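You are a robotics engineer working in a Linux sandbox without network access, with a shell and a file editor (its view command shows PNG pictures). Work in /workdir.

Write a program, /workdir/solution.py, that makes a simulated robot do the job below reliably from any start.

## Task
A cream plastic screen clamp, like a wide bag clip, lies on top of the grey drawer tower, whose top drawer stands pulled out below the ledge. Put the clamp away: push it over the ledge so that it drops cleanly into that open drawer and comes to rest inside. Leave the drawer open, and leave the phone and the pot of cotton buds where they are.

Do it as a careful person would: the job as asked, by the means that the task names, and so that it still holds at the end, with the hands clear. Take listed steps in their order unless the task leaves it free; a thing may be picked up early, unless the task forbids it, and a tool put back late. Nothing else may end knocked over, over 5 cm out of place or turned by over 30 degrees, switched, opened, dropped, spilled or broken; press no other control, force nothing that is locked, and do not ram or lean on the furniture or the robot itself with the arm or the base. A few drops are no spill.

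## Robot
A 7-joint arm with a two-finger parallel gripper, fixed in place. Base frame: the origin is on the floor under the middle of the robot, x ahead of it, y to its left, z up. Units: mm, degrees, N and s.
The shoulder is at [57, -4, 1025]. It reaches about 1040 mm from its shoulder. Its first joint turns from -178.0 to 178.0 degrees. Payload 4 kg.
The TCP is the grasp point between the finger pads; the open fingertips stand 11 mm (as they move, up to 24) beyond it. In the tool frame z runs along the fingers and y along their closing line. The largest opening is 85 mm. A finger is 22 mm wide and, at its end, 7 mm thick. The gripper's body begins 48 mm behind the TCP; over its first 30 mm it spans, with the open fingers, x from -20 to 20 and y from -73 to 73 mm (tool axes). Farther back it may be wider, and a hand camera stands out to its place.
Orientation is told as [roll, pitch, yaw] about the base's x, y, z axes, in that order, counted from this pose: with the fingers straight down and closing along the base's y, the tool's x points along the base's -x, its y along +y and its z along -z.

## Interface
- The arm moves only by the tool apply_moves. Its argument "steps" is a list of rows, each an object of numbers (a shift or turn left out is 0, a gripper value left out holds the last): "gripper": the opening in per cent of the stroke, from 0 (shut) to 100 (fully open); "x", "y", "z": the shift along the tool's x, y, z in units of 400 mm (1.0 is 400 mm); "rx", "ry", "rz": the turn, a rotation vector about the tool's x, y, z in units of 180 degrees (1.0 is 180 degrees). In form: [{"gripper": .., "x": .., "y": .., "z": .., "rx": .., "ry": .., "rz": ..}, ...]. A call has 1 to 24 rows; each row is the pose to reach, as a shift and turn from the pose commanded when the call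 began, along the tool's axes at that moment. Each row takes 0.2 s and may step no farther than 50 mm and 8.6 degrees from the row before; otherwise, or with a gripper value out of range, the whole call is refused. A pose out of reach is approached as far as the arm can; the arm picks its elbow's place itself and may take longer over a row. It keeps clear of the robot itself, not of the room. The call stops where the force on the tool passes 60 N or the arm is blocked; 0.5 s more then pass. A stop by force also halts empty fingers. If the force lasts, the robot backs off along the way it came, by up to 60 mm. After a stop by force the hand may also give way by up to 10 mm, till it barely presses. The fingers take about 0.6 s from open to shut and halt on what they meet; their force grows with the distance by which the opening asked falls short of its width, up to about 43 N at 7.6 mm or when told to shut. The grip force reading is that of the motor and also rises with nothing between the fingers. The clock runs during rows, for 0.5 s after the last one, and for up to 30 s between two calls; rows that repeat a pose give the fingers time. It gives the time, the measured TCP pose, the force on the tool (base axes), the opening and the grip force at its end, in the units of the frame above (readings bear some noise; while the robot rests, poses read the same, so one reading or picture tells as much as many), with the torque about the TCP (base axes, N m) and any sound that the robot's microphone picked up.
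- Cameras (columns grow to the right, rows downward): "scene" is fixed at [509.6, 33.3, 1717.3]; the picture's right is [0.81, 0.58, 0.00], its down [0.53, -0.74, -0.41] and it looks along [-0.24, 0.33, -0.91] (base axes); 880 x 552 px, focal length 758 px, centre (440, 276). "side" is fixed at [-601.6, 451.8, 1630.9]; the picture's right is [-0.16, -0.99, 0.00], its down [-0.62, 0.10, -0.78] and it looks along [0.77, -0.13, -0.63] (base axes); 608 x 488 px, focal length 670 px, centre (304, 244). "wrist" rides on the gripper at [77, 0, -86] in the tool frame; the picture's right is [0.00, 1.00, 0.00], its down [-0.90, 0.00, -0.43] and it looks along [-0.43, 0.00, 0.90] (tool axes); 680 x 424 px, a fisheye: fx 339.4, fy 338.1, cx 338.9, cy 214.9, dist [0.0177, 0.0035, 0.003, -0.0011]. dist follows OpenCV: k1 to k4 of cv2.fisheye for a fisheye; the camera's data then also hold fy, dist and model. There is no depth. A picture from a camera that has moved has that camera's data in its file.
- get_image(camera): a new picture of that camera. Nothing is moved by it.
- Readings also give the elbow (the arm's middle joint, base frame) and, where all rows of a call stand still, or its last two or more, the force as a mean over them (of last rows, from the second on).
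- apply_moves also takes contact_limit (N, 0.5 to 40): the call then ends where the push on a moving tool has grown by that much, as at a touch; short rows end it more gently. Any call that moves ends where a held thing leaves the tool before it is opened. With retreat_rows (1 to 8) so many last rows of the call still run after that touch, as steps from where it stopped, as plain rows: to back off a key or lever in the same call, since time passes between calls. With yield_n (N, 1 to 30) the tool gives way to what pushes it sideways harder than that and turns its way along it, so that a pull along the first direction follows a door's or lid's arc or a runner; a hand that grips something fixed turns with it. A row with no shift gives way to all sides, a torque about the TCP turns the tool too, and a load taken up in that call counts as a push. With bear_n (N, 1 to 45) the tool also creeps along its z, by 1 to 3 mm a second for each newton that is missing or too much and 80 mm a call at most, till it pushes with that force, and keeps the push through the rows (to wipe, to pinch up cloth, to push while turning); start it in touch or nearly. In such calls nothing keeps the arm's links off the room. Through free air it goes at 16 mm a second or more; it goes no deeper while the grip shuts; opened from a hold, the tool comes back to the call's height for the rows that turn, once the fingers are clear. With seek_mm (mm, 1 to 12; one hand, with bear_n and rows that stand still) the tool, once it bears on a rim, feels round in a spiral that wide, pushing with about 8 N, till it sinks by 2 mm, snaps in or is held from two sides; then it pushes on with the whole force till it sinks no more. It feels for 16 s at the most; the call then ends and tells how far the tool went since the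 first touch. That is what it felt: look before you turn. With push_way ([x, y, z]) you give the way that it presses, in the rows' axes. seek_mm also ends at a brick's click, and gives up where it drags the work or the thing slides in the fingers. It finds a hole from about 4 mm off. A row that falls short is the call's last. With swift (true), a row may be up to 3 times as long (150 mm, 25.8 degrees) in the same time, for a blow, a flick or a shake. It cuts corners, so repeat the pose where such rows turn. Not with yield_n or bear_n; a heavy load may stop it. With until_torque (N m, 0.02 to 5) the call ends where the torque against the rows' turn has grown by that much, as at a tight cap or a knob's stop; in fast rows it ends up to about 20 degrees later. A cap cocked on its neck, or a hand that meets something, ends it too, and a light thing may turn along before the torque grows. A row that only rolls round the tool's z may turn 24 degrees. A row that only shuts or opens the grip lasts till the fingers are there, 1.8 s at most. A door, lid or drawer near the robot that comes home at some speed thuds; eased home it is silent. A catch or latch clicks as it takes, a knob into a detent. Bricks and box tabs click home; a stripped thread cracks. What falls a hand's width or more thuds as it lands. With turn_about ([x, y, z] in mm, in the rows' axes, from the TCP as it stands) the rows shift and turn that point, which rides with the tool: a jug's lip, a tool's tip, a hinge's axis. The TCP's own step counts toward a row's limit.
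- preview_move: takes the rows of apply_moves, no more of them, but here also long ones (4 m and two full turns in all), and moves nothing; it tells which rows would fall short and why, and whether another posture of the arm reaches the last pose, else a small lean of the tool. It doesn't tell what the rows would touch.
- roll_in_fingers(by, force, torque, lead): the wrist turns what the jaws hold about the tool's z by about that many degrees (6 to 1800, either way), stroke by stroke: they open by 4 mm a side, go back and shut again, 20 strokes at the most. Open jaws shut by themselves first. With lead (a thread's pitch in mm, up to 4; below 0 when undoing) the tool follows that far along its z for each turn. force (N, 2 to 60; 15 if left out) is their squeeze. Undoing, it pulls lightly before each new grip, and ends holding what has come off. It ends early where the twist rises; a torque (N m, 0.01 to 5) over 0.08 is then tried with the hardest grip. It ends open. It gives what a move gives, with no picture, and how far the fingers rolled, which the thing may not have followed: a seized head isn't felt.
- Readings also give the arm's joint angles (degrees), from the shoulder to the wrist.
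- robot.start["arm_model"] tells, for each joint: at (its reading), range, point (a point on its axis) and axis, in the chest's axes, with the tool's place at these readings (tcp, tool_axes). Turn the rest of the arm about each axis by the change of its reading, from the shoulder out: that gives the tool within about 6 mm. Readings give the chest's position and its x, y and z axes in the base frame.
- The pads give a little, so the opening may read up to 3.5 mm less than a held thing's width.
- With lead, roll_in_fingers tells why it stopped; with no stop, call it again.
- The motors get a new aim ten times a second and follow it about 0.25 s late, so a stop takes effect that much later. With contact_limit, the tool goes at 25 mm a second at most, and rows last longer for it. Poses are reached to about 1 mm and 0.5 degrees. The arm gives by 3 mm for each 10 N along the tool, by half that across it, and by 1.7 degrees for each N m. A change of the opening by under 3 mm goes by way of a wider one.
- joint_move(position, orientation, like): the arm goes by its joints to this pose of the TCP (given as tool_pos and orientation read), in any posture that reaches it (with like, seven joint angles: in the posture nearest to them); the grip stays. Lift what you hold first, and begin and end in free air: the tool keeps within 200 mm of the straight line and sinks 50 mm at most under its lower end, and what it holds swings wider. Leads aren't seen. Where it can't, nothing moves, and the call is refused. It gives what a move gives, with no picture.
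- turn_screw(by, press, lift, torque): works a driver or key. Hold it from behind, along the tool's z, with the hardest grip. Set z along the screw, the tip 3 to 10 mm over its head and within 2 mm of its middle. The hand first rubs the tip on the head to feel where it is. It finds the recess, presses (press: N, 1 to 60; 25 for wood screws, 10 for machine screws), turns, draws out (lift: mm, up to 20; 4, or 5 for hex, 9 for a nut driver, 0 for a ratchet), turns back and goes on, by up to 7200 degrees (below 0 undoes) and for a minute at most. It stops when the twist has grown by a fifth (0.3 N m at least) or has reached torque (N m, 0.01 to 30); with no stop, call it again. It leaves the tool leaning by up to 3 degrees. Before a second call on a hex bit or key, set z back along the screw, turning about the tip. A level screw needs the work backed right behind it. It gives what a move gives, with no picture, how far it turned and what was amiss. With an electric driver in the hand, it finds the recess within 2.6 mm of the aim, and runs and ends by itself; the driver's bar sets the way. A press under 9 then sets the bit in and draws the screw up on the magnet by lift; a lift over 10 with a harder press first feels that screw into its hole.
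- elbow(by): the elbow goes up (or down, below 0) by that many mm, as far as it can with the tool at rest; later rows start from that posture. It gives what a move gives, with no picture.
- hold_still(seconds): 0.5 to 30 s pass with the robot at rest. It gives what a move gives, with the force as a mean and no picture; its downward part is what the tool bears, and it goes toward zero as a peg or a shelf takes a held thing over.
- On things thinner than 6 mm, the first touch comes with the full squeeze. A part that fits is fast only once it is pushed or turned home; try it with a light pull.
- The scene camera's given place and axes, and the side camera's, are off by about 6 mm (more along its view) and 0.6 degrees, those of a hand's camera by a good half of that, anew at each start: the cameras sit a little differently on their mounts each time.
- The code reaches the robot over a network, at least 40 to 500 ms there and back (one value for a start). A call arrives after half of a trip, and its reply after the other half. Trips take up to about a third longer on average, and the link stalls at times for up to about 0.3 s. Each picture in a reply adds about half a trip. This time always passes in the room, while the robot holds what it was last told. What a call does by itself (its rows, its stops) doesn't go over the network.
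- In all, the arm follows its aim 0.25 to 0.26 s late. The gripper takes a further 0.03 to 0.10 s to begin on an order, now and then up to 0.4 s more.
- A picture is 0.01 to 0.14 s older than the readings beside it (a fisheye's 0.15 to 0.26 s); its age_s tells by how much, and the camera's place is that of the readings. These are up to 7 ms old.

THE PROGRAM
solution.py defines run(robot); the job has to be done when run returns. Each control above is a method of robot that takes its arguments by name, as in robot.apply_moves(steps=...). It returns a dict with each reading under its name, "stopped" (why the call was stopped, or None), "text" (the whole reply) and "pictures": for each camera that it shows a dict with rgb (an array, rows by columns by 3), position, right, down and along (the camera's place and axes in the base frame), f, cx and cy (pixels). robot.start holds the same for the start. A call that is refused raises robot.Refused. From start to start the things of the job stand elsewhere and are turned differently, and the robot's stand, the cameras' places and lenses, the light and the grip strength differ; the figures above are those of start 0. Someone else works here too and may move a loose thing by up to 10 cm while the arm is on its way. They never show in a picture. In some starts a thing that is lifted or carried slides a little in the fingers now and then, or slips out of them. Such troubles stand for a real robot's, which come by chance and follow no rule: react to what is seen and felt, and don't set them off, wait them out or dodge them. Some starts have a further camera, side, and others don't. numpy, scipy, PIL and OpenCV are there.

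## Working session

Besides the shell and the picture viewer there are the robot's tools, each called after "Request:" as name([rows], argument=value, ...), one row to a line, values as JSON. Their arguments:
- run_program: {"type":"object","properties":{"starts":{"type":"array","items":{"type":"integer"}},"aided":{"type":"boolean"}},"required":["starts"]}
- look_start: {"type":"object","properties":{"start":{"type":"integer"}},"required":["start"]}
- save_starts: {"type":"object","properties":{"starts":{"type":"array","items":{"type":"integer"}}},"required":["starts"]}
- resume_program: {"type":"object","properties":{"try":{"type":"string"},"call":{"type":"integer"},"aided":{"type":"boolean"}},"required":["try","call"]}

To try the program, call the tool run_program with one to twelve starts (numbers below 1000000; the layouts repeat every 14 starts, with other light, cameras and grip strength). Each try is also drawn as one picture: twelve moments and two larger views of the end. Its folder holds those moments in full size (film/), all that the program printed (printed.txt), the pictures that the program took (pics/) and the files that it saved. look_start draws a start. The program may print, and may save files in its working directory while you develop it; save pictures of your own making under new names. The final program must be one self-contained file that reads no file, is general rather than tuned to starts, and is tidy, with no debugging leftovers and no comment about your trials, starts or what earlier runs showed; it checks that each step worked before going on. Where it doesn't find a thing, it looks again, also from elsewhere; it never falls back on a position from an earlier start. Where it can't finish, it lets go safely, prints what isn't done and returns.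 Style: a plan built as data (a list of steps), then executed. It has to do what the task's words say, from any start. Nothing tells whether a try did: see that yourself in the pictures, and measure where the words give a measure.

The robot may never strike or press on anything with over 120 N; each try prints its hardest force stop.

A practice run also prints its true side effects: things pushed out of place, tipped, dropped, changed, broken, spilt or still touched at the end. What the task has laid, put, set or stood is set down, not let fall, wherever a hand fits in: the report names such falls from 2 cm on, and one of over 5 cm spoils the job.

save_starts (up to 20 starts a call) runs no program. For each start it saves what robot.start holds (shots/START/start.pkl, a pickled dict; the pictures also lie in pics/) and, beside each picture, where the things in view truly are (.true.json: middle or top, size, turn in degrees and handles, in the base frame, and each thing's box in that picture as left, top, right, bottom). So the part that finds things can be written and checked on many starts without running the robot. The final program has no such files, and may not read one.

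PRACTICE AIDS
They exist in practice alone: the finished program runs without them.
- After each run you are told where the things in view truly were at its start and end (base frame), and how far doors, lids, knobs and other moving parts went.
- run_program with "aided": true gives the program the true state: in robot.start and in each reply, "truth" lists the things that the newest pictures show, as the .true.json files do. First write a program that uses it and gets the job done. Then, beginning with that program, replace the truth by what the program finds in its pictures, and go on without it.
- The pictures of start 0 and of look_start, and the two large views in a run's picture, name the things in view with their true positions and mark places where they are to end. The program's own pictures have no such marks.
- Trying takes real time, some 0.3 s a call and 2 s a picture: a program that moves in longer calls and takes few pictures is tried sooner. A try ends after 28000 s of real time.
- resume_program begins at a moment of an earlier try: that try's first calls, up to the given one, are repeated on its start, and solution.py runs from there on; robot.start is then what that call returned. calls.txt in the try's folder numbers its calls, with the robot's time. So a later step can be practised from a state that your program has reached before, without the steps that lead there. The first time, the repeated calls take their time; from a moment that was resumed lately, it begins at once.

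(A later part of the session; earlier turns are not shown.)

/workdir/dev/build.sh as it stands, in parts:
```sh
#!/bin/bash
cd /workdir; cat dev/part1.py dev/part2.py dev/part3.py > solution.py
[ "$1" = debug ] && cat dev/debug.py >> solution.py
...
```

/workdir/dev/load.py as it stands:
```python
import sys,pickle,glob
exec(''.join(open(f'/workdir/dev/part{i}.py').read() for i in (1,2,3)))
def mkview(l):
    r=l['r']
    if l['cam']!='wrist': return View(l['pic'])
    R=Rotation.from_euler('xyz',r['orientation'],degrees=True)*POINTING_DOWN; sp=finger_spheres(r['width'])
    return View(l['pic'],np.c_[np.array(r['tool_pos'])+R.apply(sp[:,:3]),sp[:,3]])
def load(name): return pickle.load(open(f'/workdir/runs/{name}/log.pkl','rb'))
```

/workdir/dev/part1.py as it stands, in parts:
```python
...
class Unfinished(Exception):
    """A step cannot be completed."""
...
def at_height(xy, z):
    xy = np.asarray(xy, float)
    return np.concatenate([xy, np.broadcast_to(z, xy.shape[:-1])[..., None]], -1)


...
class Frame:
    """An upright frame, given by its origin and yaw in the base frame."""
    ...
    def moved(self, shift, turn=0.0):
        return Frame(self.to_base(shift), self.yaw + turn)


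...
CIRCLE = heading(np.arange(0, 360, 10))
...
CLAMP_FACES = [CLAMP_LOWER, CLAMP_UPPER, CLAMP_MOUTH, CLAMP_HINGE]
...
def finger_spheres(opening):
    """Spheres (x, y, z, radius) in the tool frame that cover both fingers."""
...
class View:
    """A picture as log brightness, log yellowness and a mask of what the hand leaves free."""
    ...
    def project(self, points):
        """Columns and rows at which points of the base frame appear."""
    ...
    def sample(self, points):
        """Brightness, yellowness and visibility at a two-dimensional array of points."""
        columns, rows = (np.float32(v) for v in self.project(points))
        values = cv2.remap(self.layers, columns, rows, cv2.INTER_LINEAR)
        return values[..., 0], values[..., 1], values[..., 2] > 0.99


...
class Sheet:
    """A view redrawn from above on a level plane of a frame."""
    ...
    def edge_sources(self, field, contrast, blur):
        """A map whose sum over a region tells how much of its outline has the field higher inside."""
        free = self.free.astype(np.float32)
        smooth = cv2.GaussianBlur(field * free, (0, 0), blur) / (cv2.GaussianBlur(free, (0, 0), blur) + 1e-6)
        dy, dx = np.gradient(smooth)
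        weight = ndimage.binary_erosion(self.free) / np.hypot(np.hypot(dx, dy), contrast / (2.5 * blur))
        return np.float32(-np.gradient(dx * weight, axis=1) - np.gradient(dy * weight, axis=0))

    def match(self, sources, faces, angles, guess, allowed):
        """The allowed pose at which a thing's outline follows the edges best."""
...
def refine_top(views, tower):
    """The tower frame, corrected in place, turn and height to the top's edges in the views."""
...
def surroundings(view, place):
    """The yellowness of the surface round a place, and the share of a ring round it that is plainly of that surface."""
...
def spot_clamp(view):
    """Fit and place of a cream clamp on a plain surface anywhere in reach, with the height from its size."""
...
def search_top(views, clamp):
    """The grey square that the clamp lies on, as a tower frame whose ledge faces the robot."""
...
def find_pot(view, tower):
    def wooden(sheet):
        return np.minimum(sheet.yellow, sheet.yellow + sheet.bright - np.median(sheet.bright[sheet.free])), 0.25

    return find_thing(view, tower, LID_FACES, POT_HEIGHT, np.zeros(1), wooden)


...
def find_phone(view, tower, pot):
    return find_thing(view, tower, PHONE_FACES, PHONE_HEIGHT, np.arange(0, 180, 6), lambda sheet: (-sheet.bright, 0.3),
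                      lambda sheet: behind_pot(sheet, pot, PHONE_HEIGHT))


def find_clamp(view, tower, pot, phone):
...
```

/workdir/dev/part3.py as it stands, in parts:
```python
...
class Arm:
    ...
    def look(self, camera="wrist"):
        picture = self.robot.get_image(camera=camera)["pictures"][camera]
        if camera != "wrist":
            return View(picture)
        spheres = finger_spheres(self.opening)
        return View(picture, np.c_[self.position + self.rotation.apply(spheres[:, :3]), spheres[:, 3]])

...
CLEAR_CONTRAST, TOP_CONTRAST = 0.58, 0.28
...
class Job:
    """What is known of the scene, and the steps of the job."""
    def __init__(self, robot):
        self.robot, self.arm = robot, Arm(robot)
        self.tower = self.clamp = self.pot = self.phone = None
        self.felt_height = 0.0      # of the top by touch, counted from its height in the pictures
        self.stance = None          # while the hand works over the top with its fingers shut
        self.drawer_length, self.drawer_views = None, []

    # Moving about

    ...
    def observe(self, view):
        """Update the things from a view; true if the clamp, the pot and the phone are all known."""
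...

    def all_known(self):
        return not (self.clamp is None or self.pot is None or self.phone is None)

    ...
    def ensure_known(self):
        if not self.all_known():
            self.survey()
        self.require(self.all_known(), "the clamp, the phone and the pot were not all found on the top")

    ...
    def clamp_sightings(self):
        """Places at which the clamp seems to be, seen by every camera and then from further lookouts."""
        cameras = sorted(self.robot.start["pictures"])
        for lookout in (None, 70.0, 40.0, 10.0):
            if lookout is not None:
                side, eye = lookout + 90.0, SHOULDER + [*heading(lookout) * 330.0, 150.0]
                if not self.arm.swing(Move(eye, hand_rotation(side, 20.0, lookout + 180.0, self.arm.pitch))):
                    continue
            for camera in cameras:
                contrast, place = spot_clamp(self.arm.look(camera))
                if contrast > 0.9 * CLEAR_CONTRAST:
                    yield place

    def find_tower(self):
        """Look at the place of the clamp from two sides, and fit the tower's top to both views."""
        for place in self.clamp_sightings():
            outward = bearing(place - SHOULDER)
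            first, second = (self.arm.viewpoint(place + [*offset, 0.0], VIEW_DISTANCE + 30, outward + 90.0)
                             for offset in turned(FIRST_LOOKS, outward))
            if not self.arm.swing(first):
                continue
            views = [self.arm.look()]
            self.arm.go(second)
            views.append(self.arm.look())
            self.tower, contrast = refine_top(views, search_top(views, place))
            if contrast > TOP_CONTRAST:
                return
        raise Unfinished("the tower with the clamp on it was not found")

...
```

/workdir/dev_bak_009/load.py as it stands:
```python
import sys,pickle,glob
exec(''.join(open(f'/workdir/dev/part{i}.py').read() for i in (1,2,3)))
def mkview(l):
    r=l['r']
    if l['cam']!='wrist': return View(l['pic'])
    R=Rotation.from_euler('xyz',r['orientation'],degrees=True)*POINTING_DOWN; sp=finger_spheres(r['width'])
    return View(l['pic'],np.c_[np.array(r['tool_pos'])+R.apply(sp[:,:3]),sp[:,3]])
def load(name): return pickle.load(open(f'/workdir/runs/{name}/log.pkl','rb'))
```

Request:
run_program(starts=[100,101,102,103,104,105,106])

```text
start 100: the program ran to its end; ended at 105 s after 55 calls; force stops 0; side effects: none; picture: runs/011_start100/film.png
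truly, at the start (base frame, mm): screen clamp middle [537.0, 373.0, 887.0], turned 21.0 degrees; top drawer tower drawer inside top [385.0, 343.0, 665.0], turned -45.0 degrees; clamp jaw middle [540.0, 367.0, 894.0], turned to -19.0 degrees (shut 0.0, open 20.0)
truly, at the end (base frame, mm): screen clamp middle [407.0, 359.0, 676.0], turned -64.0 degrees; top drawer tower drawer inside top [385.0, 343.0, 665.0], turned -45.0 degrees; bottle cap middle [0.0, 438.0, 923.0], turned -45.0 degrees; phone middle [454.0, 550.0, 884.0], turned -31.0 degrees; top drawer tower drawer middle [382.0, 339.0, 729.0], slid to 200.0 (shut 0.0, open 304.0); coiled cable middle [214.0, 327.0, 700.0], turned -44.0 degrees; coiled cable middle [315.0, 224.0, 686.0], turned -46.0 degrees; cotton bud pot middle [636.0, 453.0, 927.0], turned -45.0 degrees; water bottle middle [0.0, 438.0, 844.0], turned -45.0 degrees
truly, parts that move: clamp jaw turns from 0 (shut) to 20 (open) degrees: -19 at the start, -19 to -19 on the way, -19 at the end; top drawer tower drawer slides from 0 (shut) to 304 (open) mm: 200 at the start, 200 to 200 on the way, 200 at the end; start key slides from 0 (shut) to 2 (open) mm: -0 at the start, -0 to -0 on the way, -0 at the end; bath lid turns from 0 (shut) to 100 (open) degrees: -0 at the start, -0 to -0 on the way, -0 at the end; second drawer tower drawer slides from 0 (shut) to 304 (open) mm: 0 at the start, 0 to 0 on the way, 0 at the end; power key slides from 0 (shut) to 1 (open) mm: -0 at the start, -0 to -0 on the way, -0 at the end
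The clamp lies in the open drawer.

start 101: the program ran to its end; ended at 100 s after 58 calls; force stops 0; side effects: none; picture: runs/011_start101/film.png
truly, at the start (base frame, mm): screen clamp middle [517.0, 388.0, 887.0], turned 46.0 degrees; top drawer tower drawer inside top [350.0, 378.0, 665.0], turned -45.0 degrees; bottle cap middle [-36.0, 474.0, 923.0], turned -45.0 degrees; water bottle middle [-36.0, 474.0, 844.0], turned -45.0 degrees; bath lid middle [72.0, 659.0, 877.0], turned to -0.0 degrees (shut 0.0, open 100.0); phone middle [408.0, 521.0, 884.0], turned -31.0 degrees; start key middle [57.0, 593.0, 787.0], slid to -0.0 (shut 0.0, open 2.0); coiled cable middle [178.0, 363.0, 700.0], turned -44.0 degrees
truly, at the end (base frame, mm): screen clamp middle [387.0, 229.0, 672.0], turned 19.0 degrees; top drawer tower drawer inside top [350.0, 378.0, 665.0], turned -45.0 degrees; phone middle [408.0, 521.0, 884.0], turned -31.0 degrees; bottle cap middle [-36.0, 474.0, 923.0], turned -45.0 degrees; top drawer tower drawer middle [346.0, 375.0, 729.0], slid to 200.0 (shut 0.0, open 304.0); cotton bud pot middle [601.0, 488.0, 927.0], turned -45.0 degrees; coiled cable middle [178.0, 363.0, 700.0], turned -44.0 degrees; coiled cable middle [280.0, 259.0, 686.0], turned -46.0 degrees
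truly, parts that move: bath lid turns from 0 (shut) to 100 (open) degrees: -0 at the start, -0 to -0 on the way, -0 at the end; start key slides from 0 (shut) to 2 (open) mm: -0 at the start, -0 to -0 on the way, -0 at the end; clamp jaw turns from 0 (shut) to 20 (open) degrees: -19 at the start, -19 to -19 on the way, -19 at the end; top drawer tower drawer slides from 0 (shut) to 304 (open) mm: 200 at the start, 200 to 200 on the way, 200 at the end; second drawer tower drawer slides from 0 (shut) to 304 (open) mm: 0 at the start, 0 to 0 on the way, 0 at the end; power key slides from 0 (shut) to 1 (open) mm: -0 at the start, -0 to -0 on the way, -0 at the end
The clamp lies in the open drawer.

start 102: the program ran to its end; ended at 80 s after 48 calls; force stops 0; side effects: none; picture: runs/011_start102/film.png
truly, at the start (base frame, mm): screen clamp middle [533.0, 348.0, 887.0], turned -8.0 degrees; top drawer tower drawer inside top [420.0, 378.0, 665.0], turned -45.0 degrees; clamp jaw middle [532.0, 342.0, 894.0], turned to -19.0 degrees (shut 0.0, open 20.0)
truly, at the end (base frame, mm): screen clamp middle [470.0, 333.0, 676.0], turned -45.0 degrees; top drawer tower drawer inside top [420.0, 378.0, 665.0], turned -45.0 degrees; bottle cap middle [35.0, 474.0, 923.0], turned -45.0 degrees; phone middle [537.0, 538.0, 884.0], turned -31.0 degrees; top drawer tower drawer middle [417.0, 375.0, 729.0], slid to 200.0 (shut 0.0, open 304.0); cotton bud pot middle [672.0, 488.0, 927.0], turned -45.0 degrees; coiled cable middle [351.0, 259.0, 686.0], turned -46.0 degrees; coiled cable middle [249.0, 363.0, 700.0], turned -44.0 degrees
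truly, parts that move: clamp jaw turns from 0 (shut) to 20 (open) degrees: -19 at the start, -19 to -19 on the way, -19 at the end; top drawer tower drawer slides from 0 (shut) to 304 (open) mm: 200 at the start, 200 to 200 on the way, 200 at the end; bath lid turns from 0 (shut) to 100 (open) degrees: -0 at the start, -0 to -0 on the way, -0 at the end; start key slides from 0 (shut) to 2 (open) mm: -0 at the start, -0 to -0 on the way, -0 at the end; second drawer tower drawer slides from 0 (shut) to 304 (open) mm: 0 at the start, 0 to 0 on the way, 0 at the end; power key slides from 0 (shut) to 1 (open) mm: -0 at the start, -0 to -0 on the way, -0 at the end
The clamp lies in the open drawer.

start 103: the program ran to its end; ended at 25 s after 12 calls; force stops 0; side effects: none; picture: runs/011_start103/film.png
truly, at the start (base frame, mm): screen clamp middle [621.0, 344.0, 887.0], turned -134.0 degrees; top drawer tower drawer inside top [420.0, 378.0, 665.0], turned -45.0 degrees; clamp jaw middle [616.0, 349.0, 894.0], turned to -19.0 degrees (shut 0.0, open 20.0); phone middle [449.0, 492.0, 884.0], turned -31.0 degrees; top drawer tower drawer middle [417.0, 375.0, 729.0], slid to 200.0 (shut 0.0, open 304.0); cotton bud pot middle [672.0, 488.0, 927.0], turned -45.0 degrees; coiled cable middle [351.0, 259.0, 686.0], turned -46.0 degrees
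truly, at the end (base frame, mm): screen clamp middle [621.0, 344.0, 887.0], turned -134.0 degrees; top drawer tower drawer inside top [420.0, 378.0, 665.0], turned -45.0 degrees; bath lid middle [143.0, 659.0, 877.0], turned to -0.0 degrees (shut 0.0, open 100.0); ultrasonic bath middle [145.0, 661.0, 816.0], turned -45.0 degrees; ultrasonic bath cord middle [314.0, 849.0, 773.0]; dead battery box middle [254.0, 919.0, 790.0], turned -45.0 degrees; bottom right spares cabinet drawer middle [345.0, 918.0, 1019.0], slid to 0.0 (shut 0.0, open 125.0); start key middle [127.0, 593.0, 787.0], slid to -0.0 (shut 0.0, open 2.0); bottom third spares cabinet drawer middle [276.0, 986.0, 1019.0], slid to 0.0 (shut 0.0, open 125.0); battery charger cord middle [133.0, 948.0, 771.0]; ultrasonic bath plug middle [428.0, 952.0, 870.0], turned -45.0 degrees; bottom second spares cabinet drawer middle [208.0, 1055.0, 1019.0], slid to 0.0 (shut 0.0, open 125.0); battery clip middle [-61.0, 728.0, 813.0], turned to -0.0 degrees (shut 0.0, open 100.0); battery charger plug middle [287.0, 1093.0, 870.0], turned -45.0 degrees; phone middle [449.0, 492.0, 884.0], turned -31.0 degrees; battery charger middle [-85.0, 707.0, 787.0], turned -48.0 degrees
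truly, parts that move: clamp jaw turns from 0 (shut) to 20 (open) degrees: -19 at the start, -19 to -19 on the way, -19 at the end; top drawer tower drawer slides from 0 (shut) to 304 (open) mm: 200 at the start, 200 to 200 on the way, 200 at the end; bath lid turns from 0 (shut) to 100 (open) degrees: -0 at the start, -0 to -0 on the way, -0 at the end; start key slides from 0 (shut) to 2 (open) mm: -0 at the start, -0 to -0 on the way, -0 at the end; third right spares cabinet drawer slides from 0 (shut) to 125 (open) mm: 0 at the start, 0 to 0 on the way, 0 at the end; bottom right spares cabinet drawer slides from 0 (shut) to 125 (open) mm: 0 at the start, 0 to 0 on the way, 0 at the end; second right spares cabinet drawer slides from 0 (shut) to 125 (open) mm: 0 at the start, 0 to 0 on the way, 0 at the end; bottom third spares cabinet drawer slides from 0 (shut) to 125 (open) mm: 0 at the start, 0 to 0 on the way, 0 at the end
Stopped: the edges of the tower's top were not seen clearly. Not done: find the open drawer and the things on the top; feel the height of the top; push the clamp over the ledge; check that the clamp lies in the drawer.

start 104: the program ran to its end; ended at 164 s after 86 calls; force stops 0; side effects: none; picture: runs/011_start104/film.png
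truly, at the start (base frame, mm): screen clamp middle [484.0, 340.0, 887.0], turned 167.0 degrees; top drawer tower drawer inside top [350.0, 378.0, 665.0], turned -45.0 degrees; clamp jaw middle [485.0, 347.0, 894.0], turned to -19.0 degrees (shut 0.0, open 20.0); phone middle [416.0, 529.0, 884.0], turned -31.0 degrees; cotton bud pot middle [601.0, 488.0, 927.0], turned -45.0 degrees; top drawer tower drawer middle [346.0, 375.0, 729.0], slid to 200.0 (shut 0.0, open 304.0); coiled cable middle [280.0, 259.0, 686.0], turned -46.0 degrees; coiled cable middle [280.0, 259.0, 672.0], turned -46.0 degrees; coiled cable middle [178.0, 363.0, 700.0], turned -44.0 degrees
truly, at the end (base frame, mm): screen clamp middle [268.0, 345.0, 672.0], turned 172.0 degrees; top drawer tower drawer inside top [350.0, 378.0, 665.0], turned -45.0 degrees; phone middle [416.0, 529.0, 884.0], turned -31.0 degrees; bottle cap middle [-36.0, 474.0, 923.0], turned -45.0 degrees; top drawer tower drawer middle [346.0, 375.0, 729.0], slid to 200.0 (shut 0.0, open 304.0); cotton bud pot middle [601.0, 488.0, 927.0], turned -45.0 degrees; coiled cable middle [178.0, 363.0, 700.0], turned -45.0 degrees; coiled cable middle [279.0, 258.0, 686.0], turned -47.0 degrees
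truly, parts that move: clamp jaw turns from 0 (shut) to 20 (open) degrees: -19 at the start, -19 to -19 on the way, -19 at the end; top drawer tower drawer slides from 0 (shut) to 304 (open) mm: 200 at the start, 200 to 200 on the way, 200 at the end; second drawer tower drawer slides from 0 (shut) to 304 (open) mm: 0 at the start, 0 to 0 on the way, 0 at the end; power key slides from 0 (shut) to 1 (open) mm: -0 at the start, -0 to -0 on the way, -0 at the end; start key slides from 0 (shut) to 2 (open) mm: -0 at the start, -0 to -0 on the way, -0 at the end; bath lid turns from 0 (shut) to 100 (open) degrees: -0 at the start, -0 to -0 on the way, -0 at the end
The clamp lies in the open drawer.

start 105: the program ran to its end; ended at 145 s after 71 calls; force stops 0; side effects: none; picture: runs/011_start105/film.png
truly, at the start (base frame, mm): screen clamp middle [511.0, 333.0, 887.0], turned 177.0 degrees; top drawer tower drawer inside top [314.0, 343.0, 665.0], turned -45.0 degrees; clamp jaw middle [511.0, 339.0, 894.0], turned to -19.0 degrees (shut 0.0, open 20.0); cotton bud pot middle [566.0, 453.0, 927.0], turned -45.0 degrees
truly, at the end (base frame, mm): screen clamp middle [378.0, 230.0, 672.0], turned 36.0 degrees; top drawer tower drawer inside top [314.0, 343.0, 665.0], turned -45.0 degrees; phone middle [343.0, 456.0, 884.0], turned -31.0 degrees; bottle cap middle [-71.0, 438.0, 923.0], turned -45.0 degrees; top drawer tower drawer middle [311.0, 339.0, 729.0], slid to 200.0 (shut 0.0, open 304.0); cotton bud pot middle [566.0, 453.0, 927.0], turned -45.0 degrees; coiled cable middle [143.0, 327.0, 700.0], turned -44.0 degrees; coiled cable middle [245.0, 224.0, 686.0], turned -46.0 degrees; water bottle middle [-71.0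, 438.0, 844.0], turned -45.0 degrees
truly, parts that move: clamp jaw turns from 0 (shut) to 20 (open) degrees: -19 at the start, -19 to -19 on the way, -19 at the end; top drawer tower drawer slides from 0 (shut) to 304 (open) mm: 200 at the start, 200 to 200 on the way, 200 at the end; second drawer tower drawer slides from 0 (shut) to 304 (open) mm: 0 at the start, 0 to 0 on the way, 0 at the end; power key slides from 0 (shut) to 1 (open) mm: -0 at the start, -0 to -0 on the way, -0 at the end
The clamp lies in the open drawer.

start 106: the program ran to its end; ended at 115 s after 54 calls; force stops 0; side effects: none; picture: runs/011_start106/film.png
truly, at the start (base frame, mm): screen clamp middle [462.0, 326.0, 887.0], turned 165.0 degrees; top drawer tower drawer inside top [385.0, 343.0, 665.0], turned -45.0 degrees; clamp jaw middle [463.0, 333.0, 894.0], turned to -19.0 degrees (shut 0.0, open 20.0); bottle cap middle [0.0, 438.0, 923.0], turned -45.0 degrees
truly, at the end (base frame, mm): screen clamp middle [421.0, 250.0, 676.0], turned 107.0 degrees; top drawer tower drawer inside top [385.0, 343.0, 665.0], turned -45.0 degrees; bottle cap middle [0.0, 438.0, 923.0], turned -45.0 degrees; top drawer tower drawer middle [382.0, 339.0, 729.0], slid to 200.0 (shut 0.0, open 304.0); phone middle [427.0, 577.0, 884.0], turned -31.0 degrees; cotton bud pot middle [636.0, 453.0, 927.0], turned -45.0 degrees; coiled cable middle [214.0, 327.0, 700.0], turned -44.0 degrees; coiled cable middle [315.0, 224.0, 686.0], turned -46.0 degrees
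truly, parts that move: clamp jaw turns from 0 (shut) to 20 (open) degrees: -19 at the start, -19 to -19 on the way, -19 at the end; top drawer tower drawer slides from 0 (shut) to 304 (open) mm: 200 at the start, 200 to 200 on the way, 200 at the end; power key slides from 0 (shut) to 1 (open) mm: -0 at the start, -0 to -0 on the way, -0 at the end; second drawer tower drawer slides from 0 (shut) to 304 (open) mm: 0 at the start, 0 to 0 on the way, 0 at the end; bath lid turns from 0 (shut) to 100 (open) degrees: -0 at the start, -0 to -0 on the way, -0 at the end; start key slides from 0 (shut) to 2 (open) mm: -0 at the start, -0 to -0 on the way, -0 at the end
The clamp lies in the open drawer.
```

```bash
cd /workdir && cat runs/011_start103/calls.txt | cut -c1-260; ls runs/011_start103 runs/011_start103/pics; cat runs/011_start103/printed.txt
```

```text
1 0.3 s get_image
2 6.0 s joint_move
3 7.4 s hold_still
4 7.8 s get_image
5 10.0 s apply_moves
6 10.3 s get_image
7 17.9 s apply_moves
8 18.3 s get_image
9 20.6 s apply_moves
10 20.9 s get_image
11 24.0 s apply_moves
12 24.4 s get_image
runs/011_start103:
calls.txt
film
film.png
pics
printed.txt
solution.py

runs/011_start103/pics:
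000_scene.json
000_scene.png
000_side.json
000_side.png
000_wrist.json
000_wrist.png
001_scene.json
001_scene.png
005_wrist.json
005_wrist.png
007_wrist.json
007_wrist.png
010_wrist.json
010_wrist.png
012_wrist.json
012_wrist.png
015_wrist.json
015_wrist.png
Stopped: the edges of the tower's top were not seen clearly. Not done: find the open drawer and the things on the top; feel the height of the top; push the clamp over the ledge; check that the clamp lies in the drawer.
```

View /workdir/runs/011_start103/film.png

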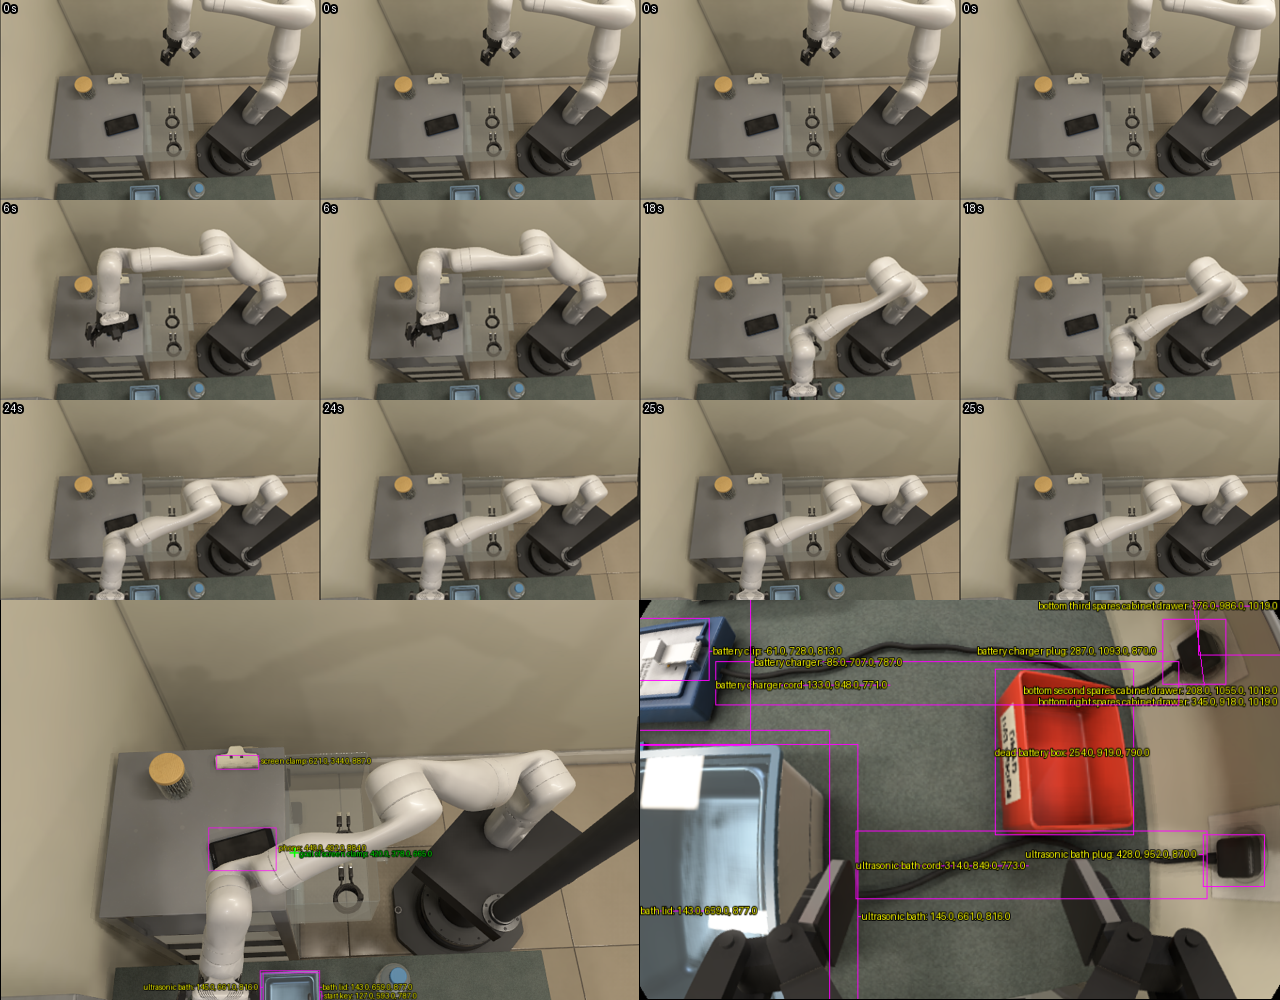

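```bash
cd /workdir && cat runs/011_start103/pics/005_wrist.json; echo; cat >> dev/load.py <<'E'
import json
def fileview(path,width=85.):
    c=json.load(open(path+'.json')); c['rgb']=cv2.imread(path+'.png')[...,::-1].copy()
    if c.get('model')!='fisheye': return View(c)
    al,dn,rt=(np.array(c[k]) for k in ('along','down','right'))
    z=.9024*al-.4309*dn; x=-.4309*al-.9024*dn; R=np.c_[x,rt,z]; tcp=np.array(c['position'])-R@[77,0,-86]; sp=finger_spheres(width)
    return View(c,np.c_[tcp+sp[:,:3]@R.T,sp[:,3]])
E
cat > /tmp/t.py <<'E'
exec(open('/workdir/dev/load.py').read())
d='/workdir/runs/011_start103/pics/'
for n in ('001_scene','000_side','000_wrist','005_wrist','007_wrist'): print(n,spot_clamp(fileview(d+n)))
place=spot_clamp(fileview(d+'001_scene'))[1]
V=[fileview(d+n) for n in ('005_wrist','007_wrist')]
print([surroundings(v,place) for v in V])
T=search_top(V,place); print(T.origin,T.yaw); T,c=refine_top(V,T); print(T.origin,T.yaw,c)
T0=Frame([420,378,880],-45).moved([0,8,0]); T,c=refine_top(V,T0); print('true',T.origin,T.yaw,c)
ims=[cv2.imread(d+n+'.png') for n in ('001_scene','005_wrist','007_wrist','010_wrist')]
for im,n in zip(ims,('001_scene','005_wrist','007_wrist','010_wrist')):
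    cv2.circle(im,tuple(int(v) for v in fileview(d+n).project(place)),25,(0,0,255),2)
ims=[cv2.resize(i,(680,424)) for i in ims]
cv2.imwrite('/tmp/a.png',np.vstack([np.hstack(ims[:2]),np.hstack(ims[2:])]))
E
python3 /tmp/t.py
```

```text
{"position": [339.7, 574.2, 1164.1], "right": [0.4154, 0.8358, 0.3589], "down": [0.8961, -0.4439, -0.0035], "along": [0.1563, 0.323, -0.9334], "f": 339.4, "cx": 338.9, "cy": 214.9, "fy": 338.1, "dist": [0.0177, 0.0035, 0.003, -0.0011], "model": "fisheye", "age_s": 0.19}
001_scene (np.float64(0.5647148280565736), array([440.5, 780. , 800. ]))
000_side (np.float64(0.7450416750637199), array([620.5, 348. , 880. ]))
000_wrist (np.float64(0.5057846691805017), array([448. , 454.5, 920. ]))
005_wrist (0.0, None)
007_wrist (np.float64(0.5942699163567606), array([410.5, 730.5, 840. ]))
[(np.float32(0.10210686), np.float64(0.42592592592592593)), (np.float32(0.10207516), np.float64(0.5370370370370371))]
[122.61417767 762.11417767 680.        ] -45.0
[132.75810922 759.57727678 675.00659586] -45.35779705900108 0.29416000843048096
true [428.2323181  384.12930242 874.92447023] -45.589732594183246 0.16098207235336304
```

View /tmp/a.png

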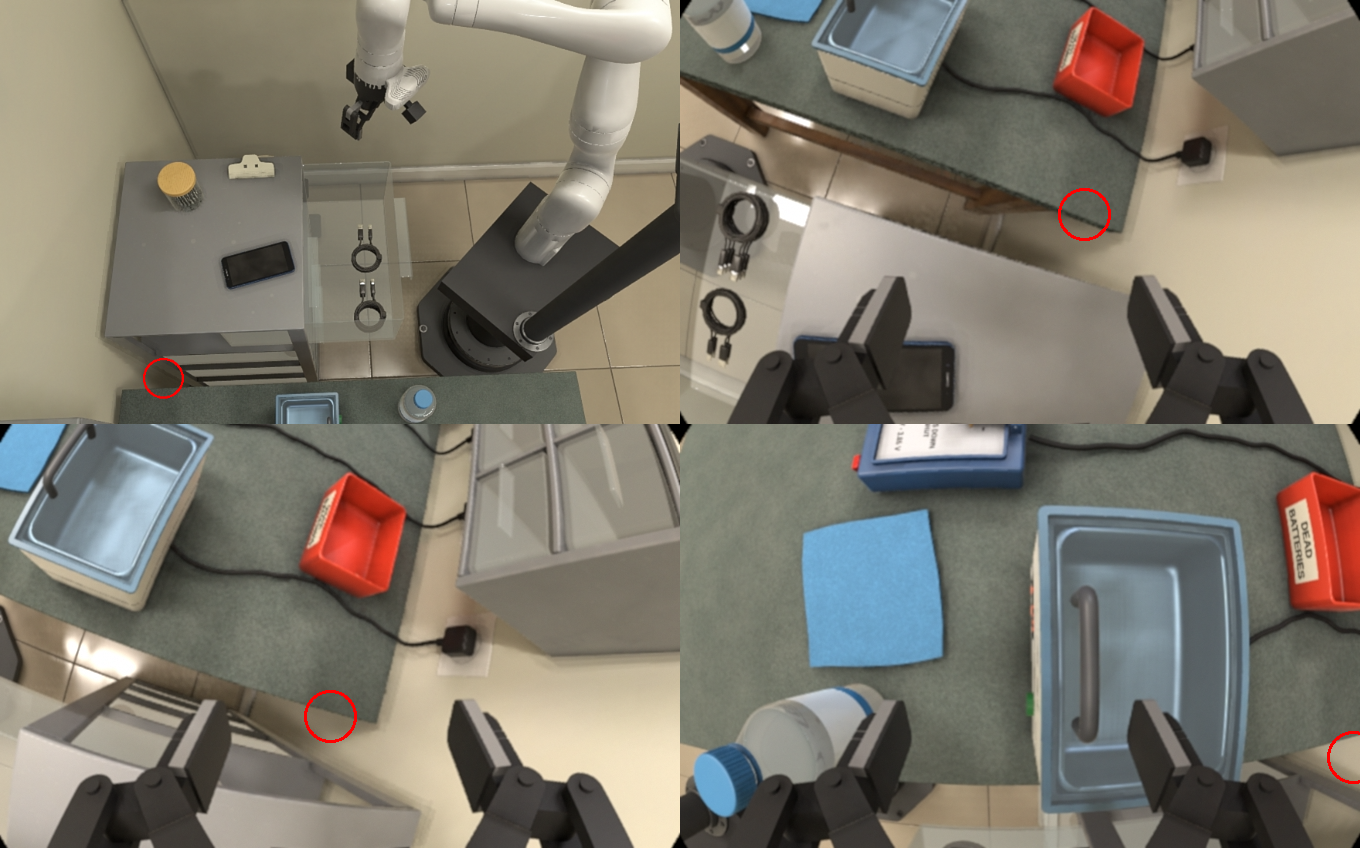

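```bash
cd /workdir && ls shots | sort -n | tr '\n' ' '; ls dev; cat > /tmp/t.py <<'E'
exec(open('/workdir/dev/load.py').read())
import time
view=fileview('/workdir/runs/011_start103/pics/001_scene'); print(view.eye)
t0=time.time(); spot_clamp(view); print(time.time()-t0)
for z in np.arange(800.0, 1001, 40.0):
  for centre0 in (None,np.array([621.,346])):
    frame, centre = Frame([0, 0, z], 0), np.array([400.0, 300.0]) if centre0 is None else centre0
    for half, step in ((600.0, 3.0), (120.0, 1.5))[centre0 is not None:]:
        sheet = Sheet(view, frame, centre, half, step)
        sheet.free &= sheet.bright > np.log(45.0)
        sources = sheet.edge_sources(sheet.yellow, 0.06, 3.0 / step)
        guess = centre if step < 3 else sheet.eye[:2]
        allowed = sheet.free & (np.linalg.norm(sheet.xy, axis=-1) < 900)
        fit = sheet.match(sources, CLAMP_FACES, np.arange(0, 360, 10), guess, allowed)
        centre = fit.pose[:2]
    place = np.r_[centre, z]; grey, plain = surroundings(view, place)
    tint = np.median(view.sample(at_height(6.0 * CIRCLE[None] + centre, z + 10))[1]) - grey
    print(z,fit.pose,'c %.2f seen %.2f plain %.2f tint %.2f grey %.2f'%(fit.contrast,fit.seen,plain,tint,grey))
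E
python3 /tmp/t.py
```

```text
0 1 2 3 4 5 6 7 8 9 10 11 12 13 14 15 16 17 18 19 build.sh
candidate_011.py
common.py
debug.py
load.py
log.sh
part1.py
part2.py
part3.py
show.py
sum.py
t_cab.py
t_coarse.py
t_fall.py
t_plan.py
t_plan2.py
t_skew.py
t_zshift.py
[  70.4  655.  2018.1]
2.473609447479248
800.0 [440.5 780.  230. ] c 0.56 seen 0.95 plain 0.63 tint 0.21 grey 0.09
800.0 [649.5 328.  230. ] c 0.41 seen 1.00 plain 0.64 tint 0.10 grey 0.10
840.0 [736. 465. 200.] c 0.49 seen 1.00 plain 0.64 tint 0.52 grey 0.11
840.0 [639.  344.5 230. ] c 0.43 seen 1.00 plain 0.65 tint 0.10 grey 0.10
880.0 [422.5 777.  230. ] c 0.54 seen 0.95 plain 0.62 tint 0.20 grey 0.09
880.0 [618.  353.5 230. ] c 0.47 seen 1.00 plain 0.65 tint 0.10 grey 0.10
920.0 [412.  772.5 230. ] c 0.55 seen 0.94 plain 0.62 tint 0.20 grey 0.09
920.0 [598.5 364.  230. ] c 0.51 seen 1.00 plain 0.65 tint 0.10 grey 0.10
960.0 [400. 768. 230.] c 0.54 seen 0.94 plain 0.58 tint 0.19 grey 0.09
960.0 [577.5 374.5 230. ] c 0.47 seen 1.00 plain 0.65 tint 0.10 grey 0.10
1000.0 [637. 507. 310.] c 0.53 seen 1.00 plain 0.83 tint 0.54 grey 0.10
1000.0 [558.  386.5 230. ] c 0.39 seen 1.00 plain 0.65 tint 0.10 grey 0.10
```

Request:
save_starts(starts=[200,201,202,203,204,205,206,207,208,209,210,211,212,213,214,215,216,217,218,219])

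```text
shots/200: start.pkl, pics/000_scene.true.json, pics/000_wrist.true.json, pics/000_side.true.json
shots/201: start.pkl, pics/000_scene.true.json, pics/000_wrist.true.json, pics/000_side.true.json
shots/202: start.pkl, pics/000_scene.true.json, pics/000_wrist.true.json, pics/000_side.true.json
shots/203: start.pkl, pics/000_scene.true.json, pics/000_wrist.true.json, pics/000_side.true.json
shots/204: start.pkl, pics/000_scene.true.json, pics/000_wrist.true.json, pics/000_side.true.json
shots/205: start.pkl, pics/000_scene.true.json, pics/000_wrist.true.json, pics/000_side.true.json
shots/206: start.pkl, pics/000_scene.true.json, pics/000_wrist.true.json, pics/000_side.true.json
shots/207: start.pkl, pics/000_scene.true.json, pics/000_wrist.true.json, pics/000_side.true.json
shots/208: start.pkl, pics/000_scene.true.json, pics/000_wrist.true.json, pics/000_side.true.json
shots/209: start.pkl, pics/000_scene.true.json, pics/000_wrist.true.json, pics/000_side.true.json
shots/210: start.pkl, pics/000_scene.true.json, pics/000_wrist.true.json, pics/000_side.true.json
shots/211: start.pkl, pics/000_scene.true.json, pics/000_wrist.true.json, pics/000_side.true.json
shots/212: start.pkl, pics/000_scene.true.json, pics/000_wrist.true.json, pics/000_side.true.json
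shots/213: start.pkl, pics/000_scene.true.json, pics/000_wrist.true.json, pics/000_side.true.json
shots/214: start.pkl, pics/000_scene.true.json, pics/000_wrist.true.json, pics/000_side.true.json
shots/215: start.pkl, pics/000_scene.true.json, pics/000_wrist.true.json, pics/000_side.true.json
shots/216: start.pkl, pics/000_scene.true.json, pics/000_wrist.true.json, pics/000_side.true.json
shots/217: start.pkl, pics/000_scene.true.json, pics/000_wrist.true.json, pics/000_side.true.json
shots/218: start.pkl, pics/000_scene.true.json, pics/000_wrist.true.json, pics/000_side.true.json
shots/219: start.pkl, pics/000_scene.true.json, pics/000_wrist.true.json, pics/000_side.true.json
```

Request:
save_starts(starts=[220,221,222,223,224,225,226,227,228,229,230,231,232,233,234,235,236,237,238,239])

```text
shots/220: start.pkl, pics/000_scene.true.json, pics/000_wrist.true.json, pics/000_side.true.json
shots/221: start.pkl, pics/000_scene.true.json, pics/000_wrist.true.json, pics/000_side.true.json
shots/222: start.pkl, pics/000_scene.true.json, pics/000_wrist.true.json, pics/000_side.true.json
shots/223: start.pkl, pics/000_scene.true.json, pics/000_wrist.true.json, pics/000_side.true.json
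shots/224: start.pkl, pics/000_scene.true.json, pics/000_wrist.true.json, pics/000_side.true.json
shots/225: start.pkl, pics/000_scene.true.json, pics/000_wrist.true.json, pics/000_side.true.json
shots/226: start.pkl, pics/000_scene.true.json, pics/000_wrist.true.json, pics/000_side.true.json
shots/227: start.pkl, pics/000_scene.true.json, pics/000_wrist.true.json, pics/000_side.true.json
shots/228: start.pkl, pics/000_scene.true.json, pics/000_wrist.true.json, pics/000_side.true.json
shots/229: start.pkl, pics/000_scene.true.json, pics/000_wrist.true.json, pics/000_side.true.json
shots/230: start.pkl, pics/000_scene.true.json, pics/000_wrist.true.json, pics/000_side.true.json
shots/231: start.pkl, pics/000_scene.true.json, pics/000_wrist.true.json, pics/000_side.true.json
shots/232: start.pkl, pics/000_scene.true.json, pics/000_wrist.true.json, pics/000_side.true.json
shots/233: start.pkl, pics/000_scene.true.json, pics/000_wrist.true.json, pics/000_side.true.json
shots/234: start.pkl, pics/000_scene.true.json, pics/000_wrist.true.json, pics/000_side.true.json
shots/235: start.pkl, pics/000_scene.true.json, pics/000_wrist.true.json, pics/000_side.true.json
shots/236: start.pkl, pics/000_scene.true.json, pics/000_wrist.true.json, pics/000_side.true.json
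shots/237: start.pkl, pics/000_scene.true.json, pics/000_wrist.true.json, pics/000_side.true.json
shots/238: start.pkl, pics/000_scene.true.json, pics/000_wrist.true.json, pics/000_side.true.json
shots/239: start.pkl, pics/000_scene.true.json, pics/000_wrist.true.json, pics/000_side.true.json
```

Request:
save_starts(starts=[103,243,257,271,285,299,313,327,341,355,249,263,277,291,305,251,265,279,293,307])

```text
shots/103: start.pkl, pics/000_scene.true.json, pics/000_wrist.true.json, pics/000_side.true.json
shots/243: start.pkl, pics/000_scene.true.json, pics/000_wrist.true.json, pics/000_side.true.json
shots/257: start.pkl, pics/000_scene.true.json, pics/000_wrist.true.json, pics/000_side.true.json
shots/271: start.pkl, pics/000_scene.true.json, pics/000_wrist.true.json, pics/000_side.true.json
shots/285: start.pkl, pics/000_scene.true.json, pics/000_wrist.true.json, pics/000_side.true.json
shots/299: start.pkl, pics/000_scene.true.json, pics/000_wrist.true.json, pics/000_side.true.json
shots/313: start.pkl, pics/000_scene.true.json, pics/000_wrist.true.json, pics/000_side.true.json
shots/327: start.pkl, pics/000_scene.true.json, pics/000_wrist.true.json, pics/000_side.true.json
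shots/341: start.pkl, pics/000_scene.true.json, pics/000_wrist.true.json, pics/000_side.true.json
shots/355: start.pkl, pics/000_scene.true.json, pics/000_wrist.true.json, pics/000_side.true.json
shots/249: start.pkl, pics/000_scene.true.json, pics/000_wrist.true.json, pics/000_side.true.json
shots/263: start.pkl, pics/000_scene.true.json, pics/000_wrist.true.json, pics/000_side.true.json
shots/277: start.pkl, pics/000_scene.true.json, pics/000_wrist.true.json, pics/000_side.true.json
shots/291: start.pkl, pics/000_scene.true.json, pics/000_wrist.true.json, pics/000_side.true.json
shots/305: start.pkl, pics/000_scene.true.json, pics/000_wrist.true.json, pics/000_side.true.json
shots/251: start.pkl, pics/000_scene.true.json, pics/000_wrist.true.json, pics/000_side.true.json
shots/265: start.pkl, pics/000_scene.true.json, pics/000_wrist.true.json, pics/000_side.true.json
shots/279: start.pkl, pics/000_scene.true.json, pics/000_wrist.true.json, pics/000_side.true.json
shots/293: start.pkl, pics/000_scene.true.json, pics/000_wrist.true.json, pics/000_side.true.json
shots/307: start.pkl, pics/000_scene.true.json, pics/000_wrist.true.json, pics/000_side.true.json
```

```bash
cd /workdir && cat > dev/t_spot.py <<'E'
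exec(open('/workdir/dev/load.py').read())
import os
from multiprocessing import Pool
cv2.setNumThreads(1)
def truth(s):
    out={}
    for c in ('scene','side','wrist'):
        j=json.load(open(f'/workdir/shots/{s}/pics/000_{c}.true.json')); j=j if isinstance(j,list) else j.get('things',j)
        out[c]=[t for t in j if t['name']=='screen clamp']
    return out
CL={}
S=sorted(int(s) for s in os.listdir('/workdir/shots'))
for s in S:
    for v in truth(s).values():
        if v: CL[s%14]=np.array(v[0]['centre'])
def one(s):
    st=pickle.load(open(f'/workdir/shots/{s}/start.pkl','rb')); t=truth(s); r=[]
    for c in ('scene','side','wrist'):
        k,p=spot_clamp(mkview(dict(cam=c,pic=st['pictures'][c],r=st)))
        r.append((c,bool(t[c]),round(float(k),2),None if p is None else int(np.linalg.norm(p[:2]-CL[s%14][:2])),None if p is None else p.round().tolist()))
    return s,r
if __name__=='__main__':
    with Pool(2) as P: R=P.map(one,S)
    pickle.dump(R,open('/tmp/spot.pkl','wb'))
    for i,c in enumerate(('scene','side','wrist')):
        ok=[r[i][2] for s,r in R if r[i][3] is not None and r[i][3]<90]; print(c,'visible',sum(r[i][1] for s,r in R),'ok',len(ok),np.percentile(ok,[0,10,50,100]).round(2))
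        print('  false',[(s,r[i][1],r[i][2],r[i][4]) for s,r in R if r[i][3] is not None and r[i][3]>=90 and r[i][2]>.45])
        print('  missed',[s for s,r in R if r[i][1] and not(r[i][3] is not None and r[i][3]<90 and r[i][2]>.52)])
E
OMP_NUM_THREADS=1 timeout 570 python3 -u dev/t_spot.py
```

```text
scene visible 80 ok 79 [0.52 0.66 0.81 0.89]
  false [(103, True, 0.57, [422.0, 765.0, 880.0])]
  missed [103, 215]
side visible 80 ok 54 [0.44 0.57 0.71 0.84]
  false [(1, True, 0.58, [646.0, 238.0, 800.0]), (15, True, 0.6, [632.0, 244.0, 800.0]), (17, True, 0.61, [626.0, 374.0, 800.0]), (228, True, 0.58, [109.0, 310.0, 1000.0]), (229, True, 0.59, [218.0, 633.0, 1000.0]), (236, True, 0.7, [28.0, 356.0, 960.0]), (243, True, 0.51, [416.0, 748.0, 800.0]), (265, True, 0.67, [-0.0, 339.0, 920.0])]
  missed [1, 5, 7, 10, 13, 15, 17, 19, 201, 203, 215, 222, 228, 229, 231, 232, 236, 243, 251, 257, 265, 271, 285, 293, 299, 307, 313, 327]
wrist visible 80 ok 56 [0.33 0.56 0.7  0.83]
  false [(0, True, 0.53, [482.0, 568.0, 800.0]), (9, True, 0.6, [92.0, 424.0, 1000.0]), (18, True, 0.52, [366.0, 454.0, 840.0]), (103, True, 0.51, [448.0, 454.0, 920.0])]
  missed [0, 4, 5, 9, 13, 14, 16, 18, 19, 103, 200, 201, 214, 217, 221, 222, 224, 225, 236, 237, 238, 239, 265, 279, 299, 341, 355]
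```

```bash
cd /workdir && python3 - <<'E'
def sub(path, old, new):
    s=open(path).read(); assert s.count(old)==1,(path,old,s.count(old)); open(path,'w').write(s.replace(old,new))
p='dev/part3.py'
sub(p,'''        """Places at which the clamp seems to be, seen by every camera and then from further lookouts."""
        cameras = sorted(self.robot.start["pictures"])
''','''        """Places at which the clamp seems to be, the clearest first, and then those seen from further lookouts."""
''')
sub(p,'''            for camera in cameras:
                contrast, place = spot_clamp(self.arm.look(camera))
                if contrast > 0.9 * CLEAR_CONTRAST:
                    yield place
''','''            sightings = [spot_clamp(self.arm.look(camera)) for camera in self.robot.start["pictures"]]
            for contrast, place in sorted(sightings, key=lambda sighting: -sighting[0]):
                if contrast > CLEAR_CONTRAST:
                    yield place
''')
sub(p,'''        """Look at the place of the clamp from two sides, and fit the tower's top to both views."""
''','''        """Look at the clamp's place from two sides, fit the tower's top to both views, and see what lies on it."""
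''')
sub(p,'''            if contrast > TOP_CONTRAST:
                return
        raise Unfinished("the tower with''','''            self.clamp = self.pot = self.phone = None
            for view in views:
                self.observe(view)
            if contrast > TOP_CONTRAST and self.clamp is not None and not (self.pot is None and self.phone is None):
                return
        raise Unfinished("the tower with''')
sub(p,'''        self.pot = self.phone = None
        for view in views:
            self.observe(view)
        self.ensure_known()
''','''        self.observe_anew(views)
        self.ensure_known()
''')
sub(p,'''            self.clamp = self.pot = self.phone = None
            for view in views:
                self.observe(view)
            if contrast''','''            self.observe_anew(views)
            if contrast''')
sub(p,'''    def all_known(self):''','''    def observe_anew(self, views):
        self.clamp = self.pot = self.phone = None
        for view in views:
            self.observe(view)

    def all_known(self):''')
E
grep -h '^top' runs/00[789]*/dbg.txt runs/010*/dbg.txt | awk '{print $NF}' | sort -n | head -8 | tr '\n' ' '
cat > dev/t_verify.py <<'E'
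exec(open('/workdir/dev/load.py').read())
import os
from multiprocessing import Pool
cv2.setNumThreads(1)
def one(d):
    fs=sorted(f[:-4] for f in glob.glob(d+'/pics/*.png') if not os.path.basename(f).startswith('000'))
    sc=[f for f in fs if f.endswith('scene')][0]; V=[fileview(f) for f in fs if f.endswith('wrist')][:2]
    place=spot_clamp(fileview(sc))[1]
    j=Job.__new__(Job); j.tower,c=refine_top(V,search_top(V,place)); log=[]
    j.clamp=j.pot=j.phone=None
    for v in V:
        j.observe(v); log.append(['%.2f/%.2f'%f[1:] for f in (find_pot(v,j.tower),find_phone(v,j.tower,j.pot),find_clamp(v,j.tower,j.pot,j.phone))])
    return '%s z%.0f top %.2f %s %s'%(os.path.basename(d),j.tower.origin[2],c,[int(x is not None) for x in (j.clamp,j.pot,j.phone)],' | '.join(' '.join(l) for l in log))
with Pool(2) as P:
    for r in P.imap(one,[d for n in sys.argv[1:] for d in sorted(glob.glob(f'/workdir/runs/{n}*'))]): print(r,flush=True)
E
OMP_NUM_THREADS=1 timeout 570 python3 dev/t_verify.py 008 009 010 011
```

```text
0.07 0.1 0.34 0.36 0.4 0.41 0.41 0.42 008_start0 z876 top 0.48 [1, 0, 1] 0.31/1.00 0.85/1.00 0.83/1.00 | 0.87/0.44 0.79/1.00 0.82/1.00
008_start1 z890 top 0.43 [1, 1, 1] 0.91/1.00 0.89/0.84 0.85/0.82 | 0.91/1.00 0.91/1.00 0.84/0.81
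008_start11 z882 top 0.45 [1, 1, 1] 0.89/1.00 0.89/1.00 0.80/1.00 | 0.92/0.73 0.90/1.00 0.81/1.00
008_start3 z884 top 0.48 [1, 1, 1] 0.92/1.00 0.90/1.00 0.83/1.00 | 0.95/0.65 0.90/1.00 0.82/1.00
008_start5 z861 top 0.31 [0, 1, 1] 0.86/1.00 0.91/0.83 0.58/1.00 | 0.87/1.00 0.91/1.00 0.49/0.87
008_start6 z877 top 0.51 [1, 1, 1] 0.90/1.00 0.87/1.00 0.74/1.00 | 0.91/0.76 0.90/1.00 0.76/1.00
008_start7 z883 top 0.48 [1, 1, 1] 0.91/1.00 0.91/0.91 0.77/1.00 | 0.92/0.74 0.91/1.00 0.76/1.00
008_start8 z881 top 0.51 [1, 1, 1] 0.84/1.00 0.85/1.00 0.78/0.90 | 0.93/0.40 0.88/1.00 0.77/1.00
009_start28 z874 top 0.46 [1, 1, 1] 0.89/0.42 0.81/1.00 0.82/1.00 | 0.89/0.82 0.79/1.00 0.83/1.00
009_start30 z882 top 0.56 [1, 1, 1] 0.90/1.00 0.87/1.00 0.77/1.00 | 0.23/1.00 0.90/1.00 0.77/1.00
009_start31 z871 top 0.55 [1, 1, 1] 0.91/1.00 0.89/1.00 0.78/1.00 | 0.92/0.51 0.91/1.00 0.79/1.00
009_start32 z881 top 0.44 [1, 1, 1] 0.87/1.00 0.87/1.00 0.83/0.98 | 0.90/0.95 0.88/1.00 0.81/0.98
009_start33 z879 top 0.44 [0, 1, 1] 0.88/1.00 0.87/1.00 0.65/0.91 | 0.91/0.93 0.89/1.00 0.58/0.87
009_start35 z880 top 0.53 [1, 1, 1] 0.91/1.00 0.88/1.00 0.75/1.00 | 0.91/0.71 0.89/1.00 0.73/1.00
009_start37 z881 top 0.53 [1, 1, 1] 0.91/1.00 0.87/0.87 0.83/1.00 | 0.92/0.74 0.89/1.00 0.83/1.00
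009_start38 z877 top 0.59 [1, 1, 1] 0.91/1.00 0.87/1.00 0.79/1.00 | 0.90/0.49 0.90/1.00 0.77/1.00
009_start40 z875 top 0.46 [1, 1, 1] 0.89/1.00 0.82/0.77 0.75/1.00 | 0.93/0.73 0.82/1.00 0.76/1.00
009_start41 z869 top 0.53 [1, 1, 1] 0.90/1.00 0.87/1.00 0.71/0.86 | 0.92/1.00 0.89/1.00 0.73/0.85
010_start30 z882 top 0.56 [1, 1, 1] 0.91/1.00 0.88/1.00 0.77/1.00 | 0.23/1.00 0.90/1.00 0.77/1.00
010_start38 z876 top 0.59 [1, 1, 1] 0.91/1.00 0.87/1.00 0.79/1.00 | 0.90/0.49 0.90/1.00 0.77/1.00
010_start40 z875 top 0.46 [1, 1, 1] 0.89/1.00 0.82/0.75 0.76/1.00 | 0.93/0.73 0.83/1.00 0.76/1.00
010_start41 z870 top 0.53 [1, 1, 1] 0.90/1.00 0.86/1.00 0.71/0.86 | 0.91/1.00 0.90/1.00 0.72/0.85
010_start43 z883 top 0.54 [1, 1, 1] 0.89/1.00 0.88/1.00 0.81/0.79 | 0.91/0.83 0.89/1.00 0.79/0.81
010_start46 z872 top 0.46 [1, 1, 1] 0.89/1.00 0.86/1.00 0.81/0.97 | 0.91/0.74 0.88/1.00 0.80/0.98
010_start48 z886 top 0.48 [1, 1, 1] 0.90/1.00 0.86/1.00 0.80/1.00 | 0.94/0.67 0.89/1.00 0.81/1.00
010_start50 z879 top 0.46 [1, 1, 1] 0.84/1.00 0.84/1.00 0.75/1.00 | 0.92/0.40 0.88/1.00 0.75/1.00
011_start100 z876 top 0.59 [1, 1, 1] 0.92/1.00 0.88/1.00 0.80/1.00 | 0.27/1.00 0.90/1.00 0.79/1.00
011_start101 z880 top 0.53 [1, 1, 1] 0.91/1.00 0.87/1.00 0.81/1.00 | 0.93/0.49 0.90/1.00 0.81/1.00
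011_start102 z876 top 0.49 [1, 1, 1] 0.86/1.00 0.89/1.00 0.69/1.00 | 0.91/0.87 0.91/1.00 0.77/0.98
011_start103 z675 top 0.29 [1, 0, 0] 0.42/1.00 0.39/1.00 0.68/1.00 | 0.46/1.00 0.39/1.00 0.64/1.00
011_start104 z879 top 0.42 [1, 1, 1] 0.86/1.00 0.86/1.00 0.77/1.00 | 0.90/1.00 0.89/1.00 0.80/1.00
011_start105 z877 top 0.53 [1, 1, 1] 0.91/1.00 0.87/1.00 0.74/1.00 | 0.89/0.96 0.89/1.00 0.74/1.00
011_start106 z882 top 0.54 [1, 1, 1] 0.89/1.00 0.86/1.00 0.75/1.00 | 0.93/0.61 0.88/1.00 0.77/1.00
```

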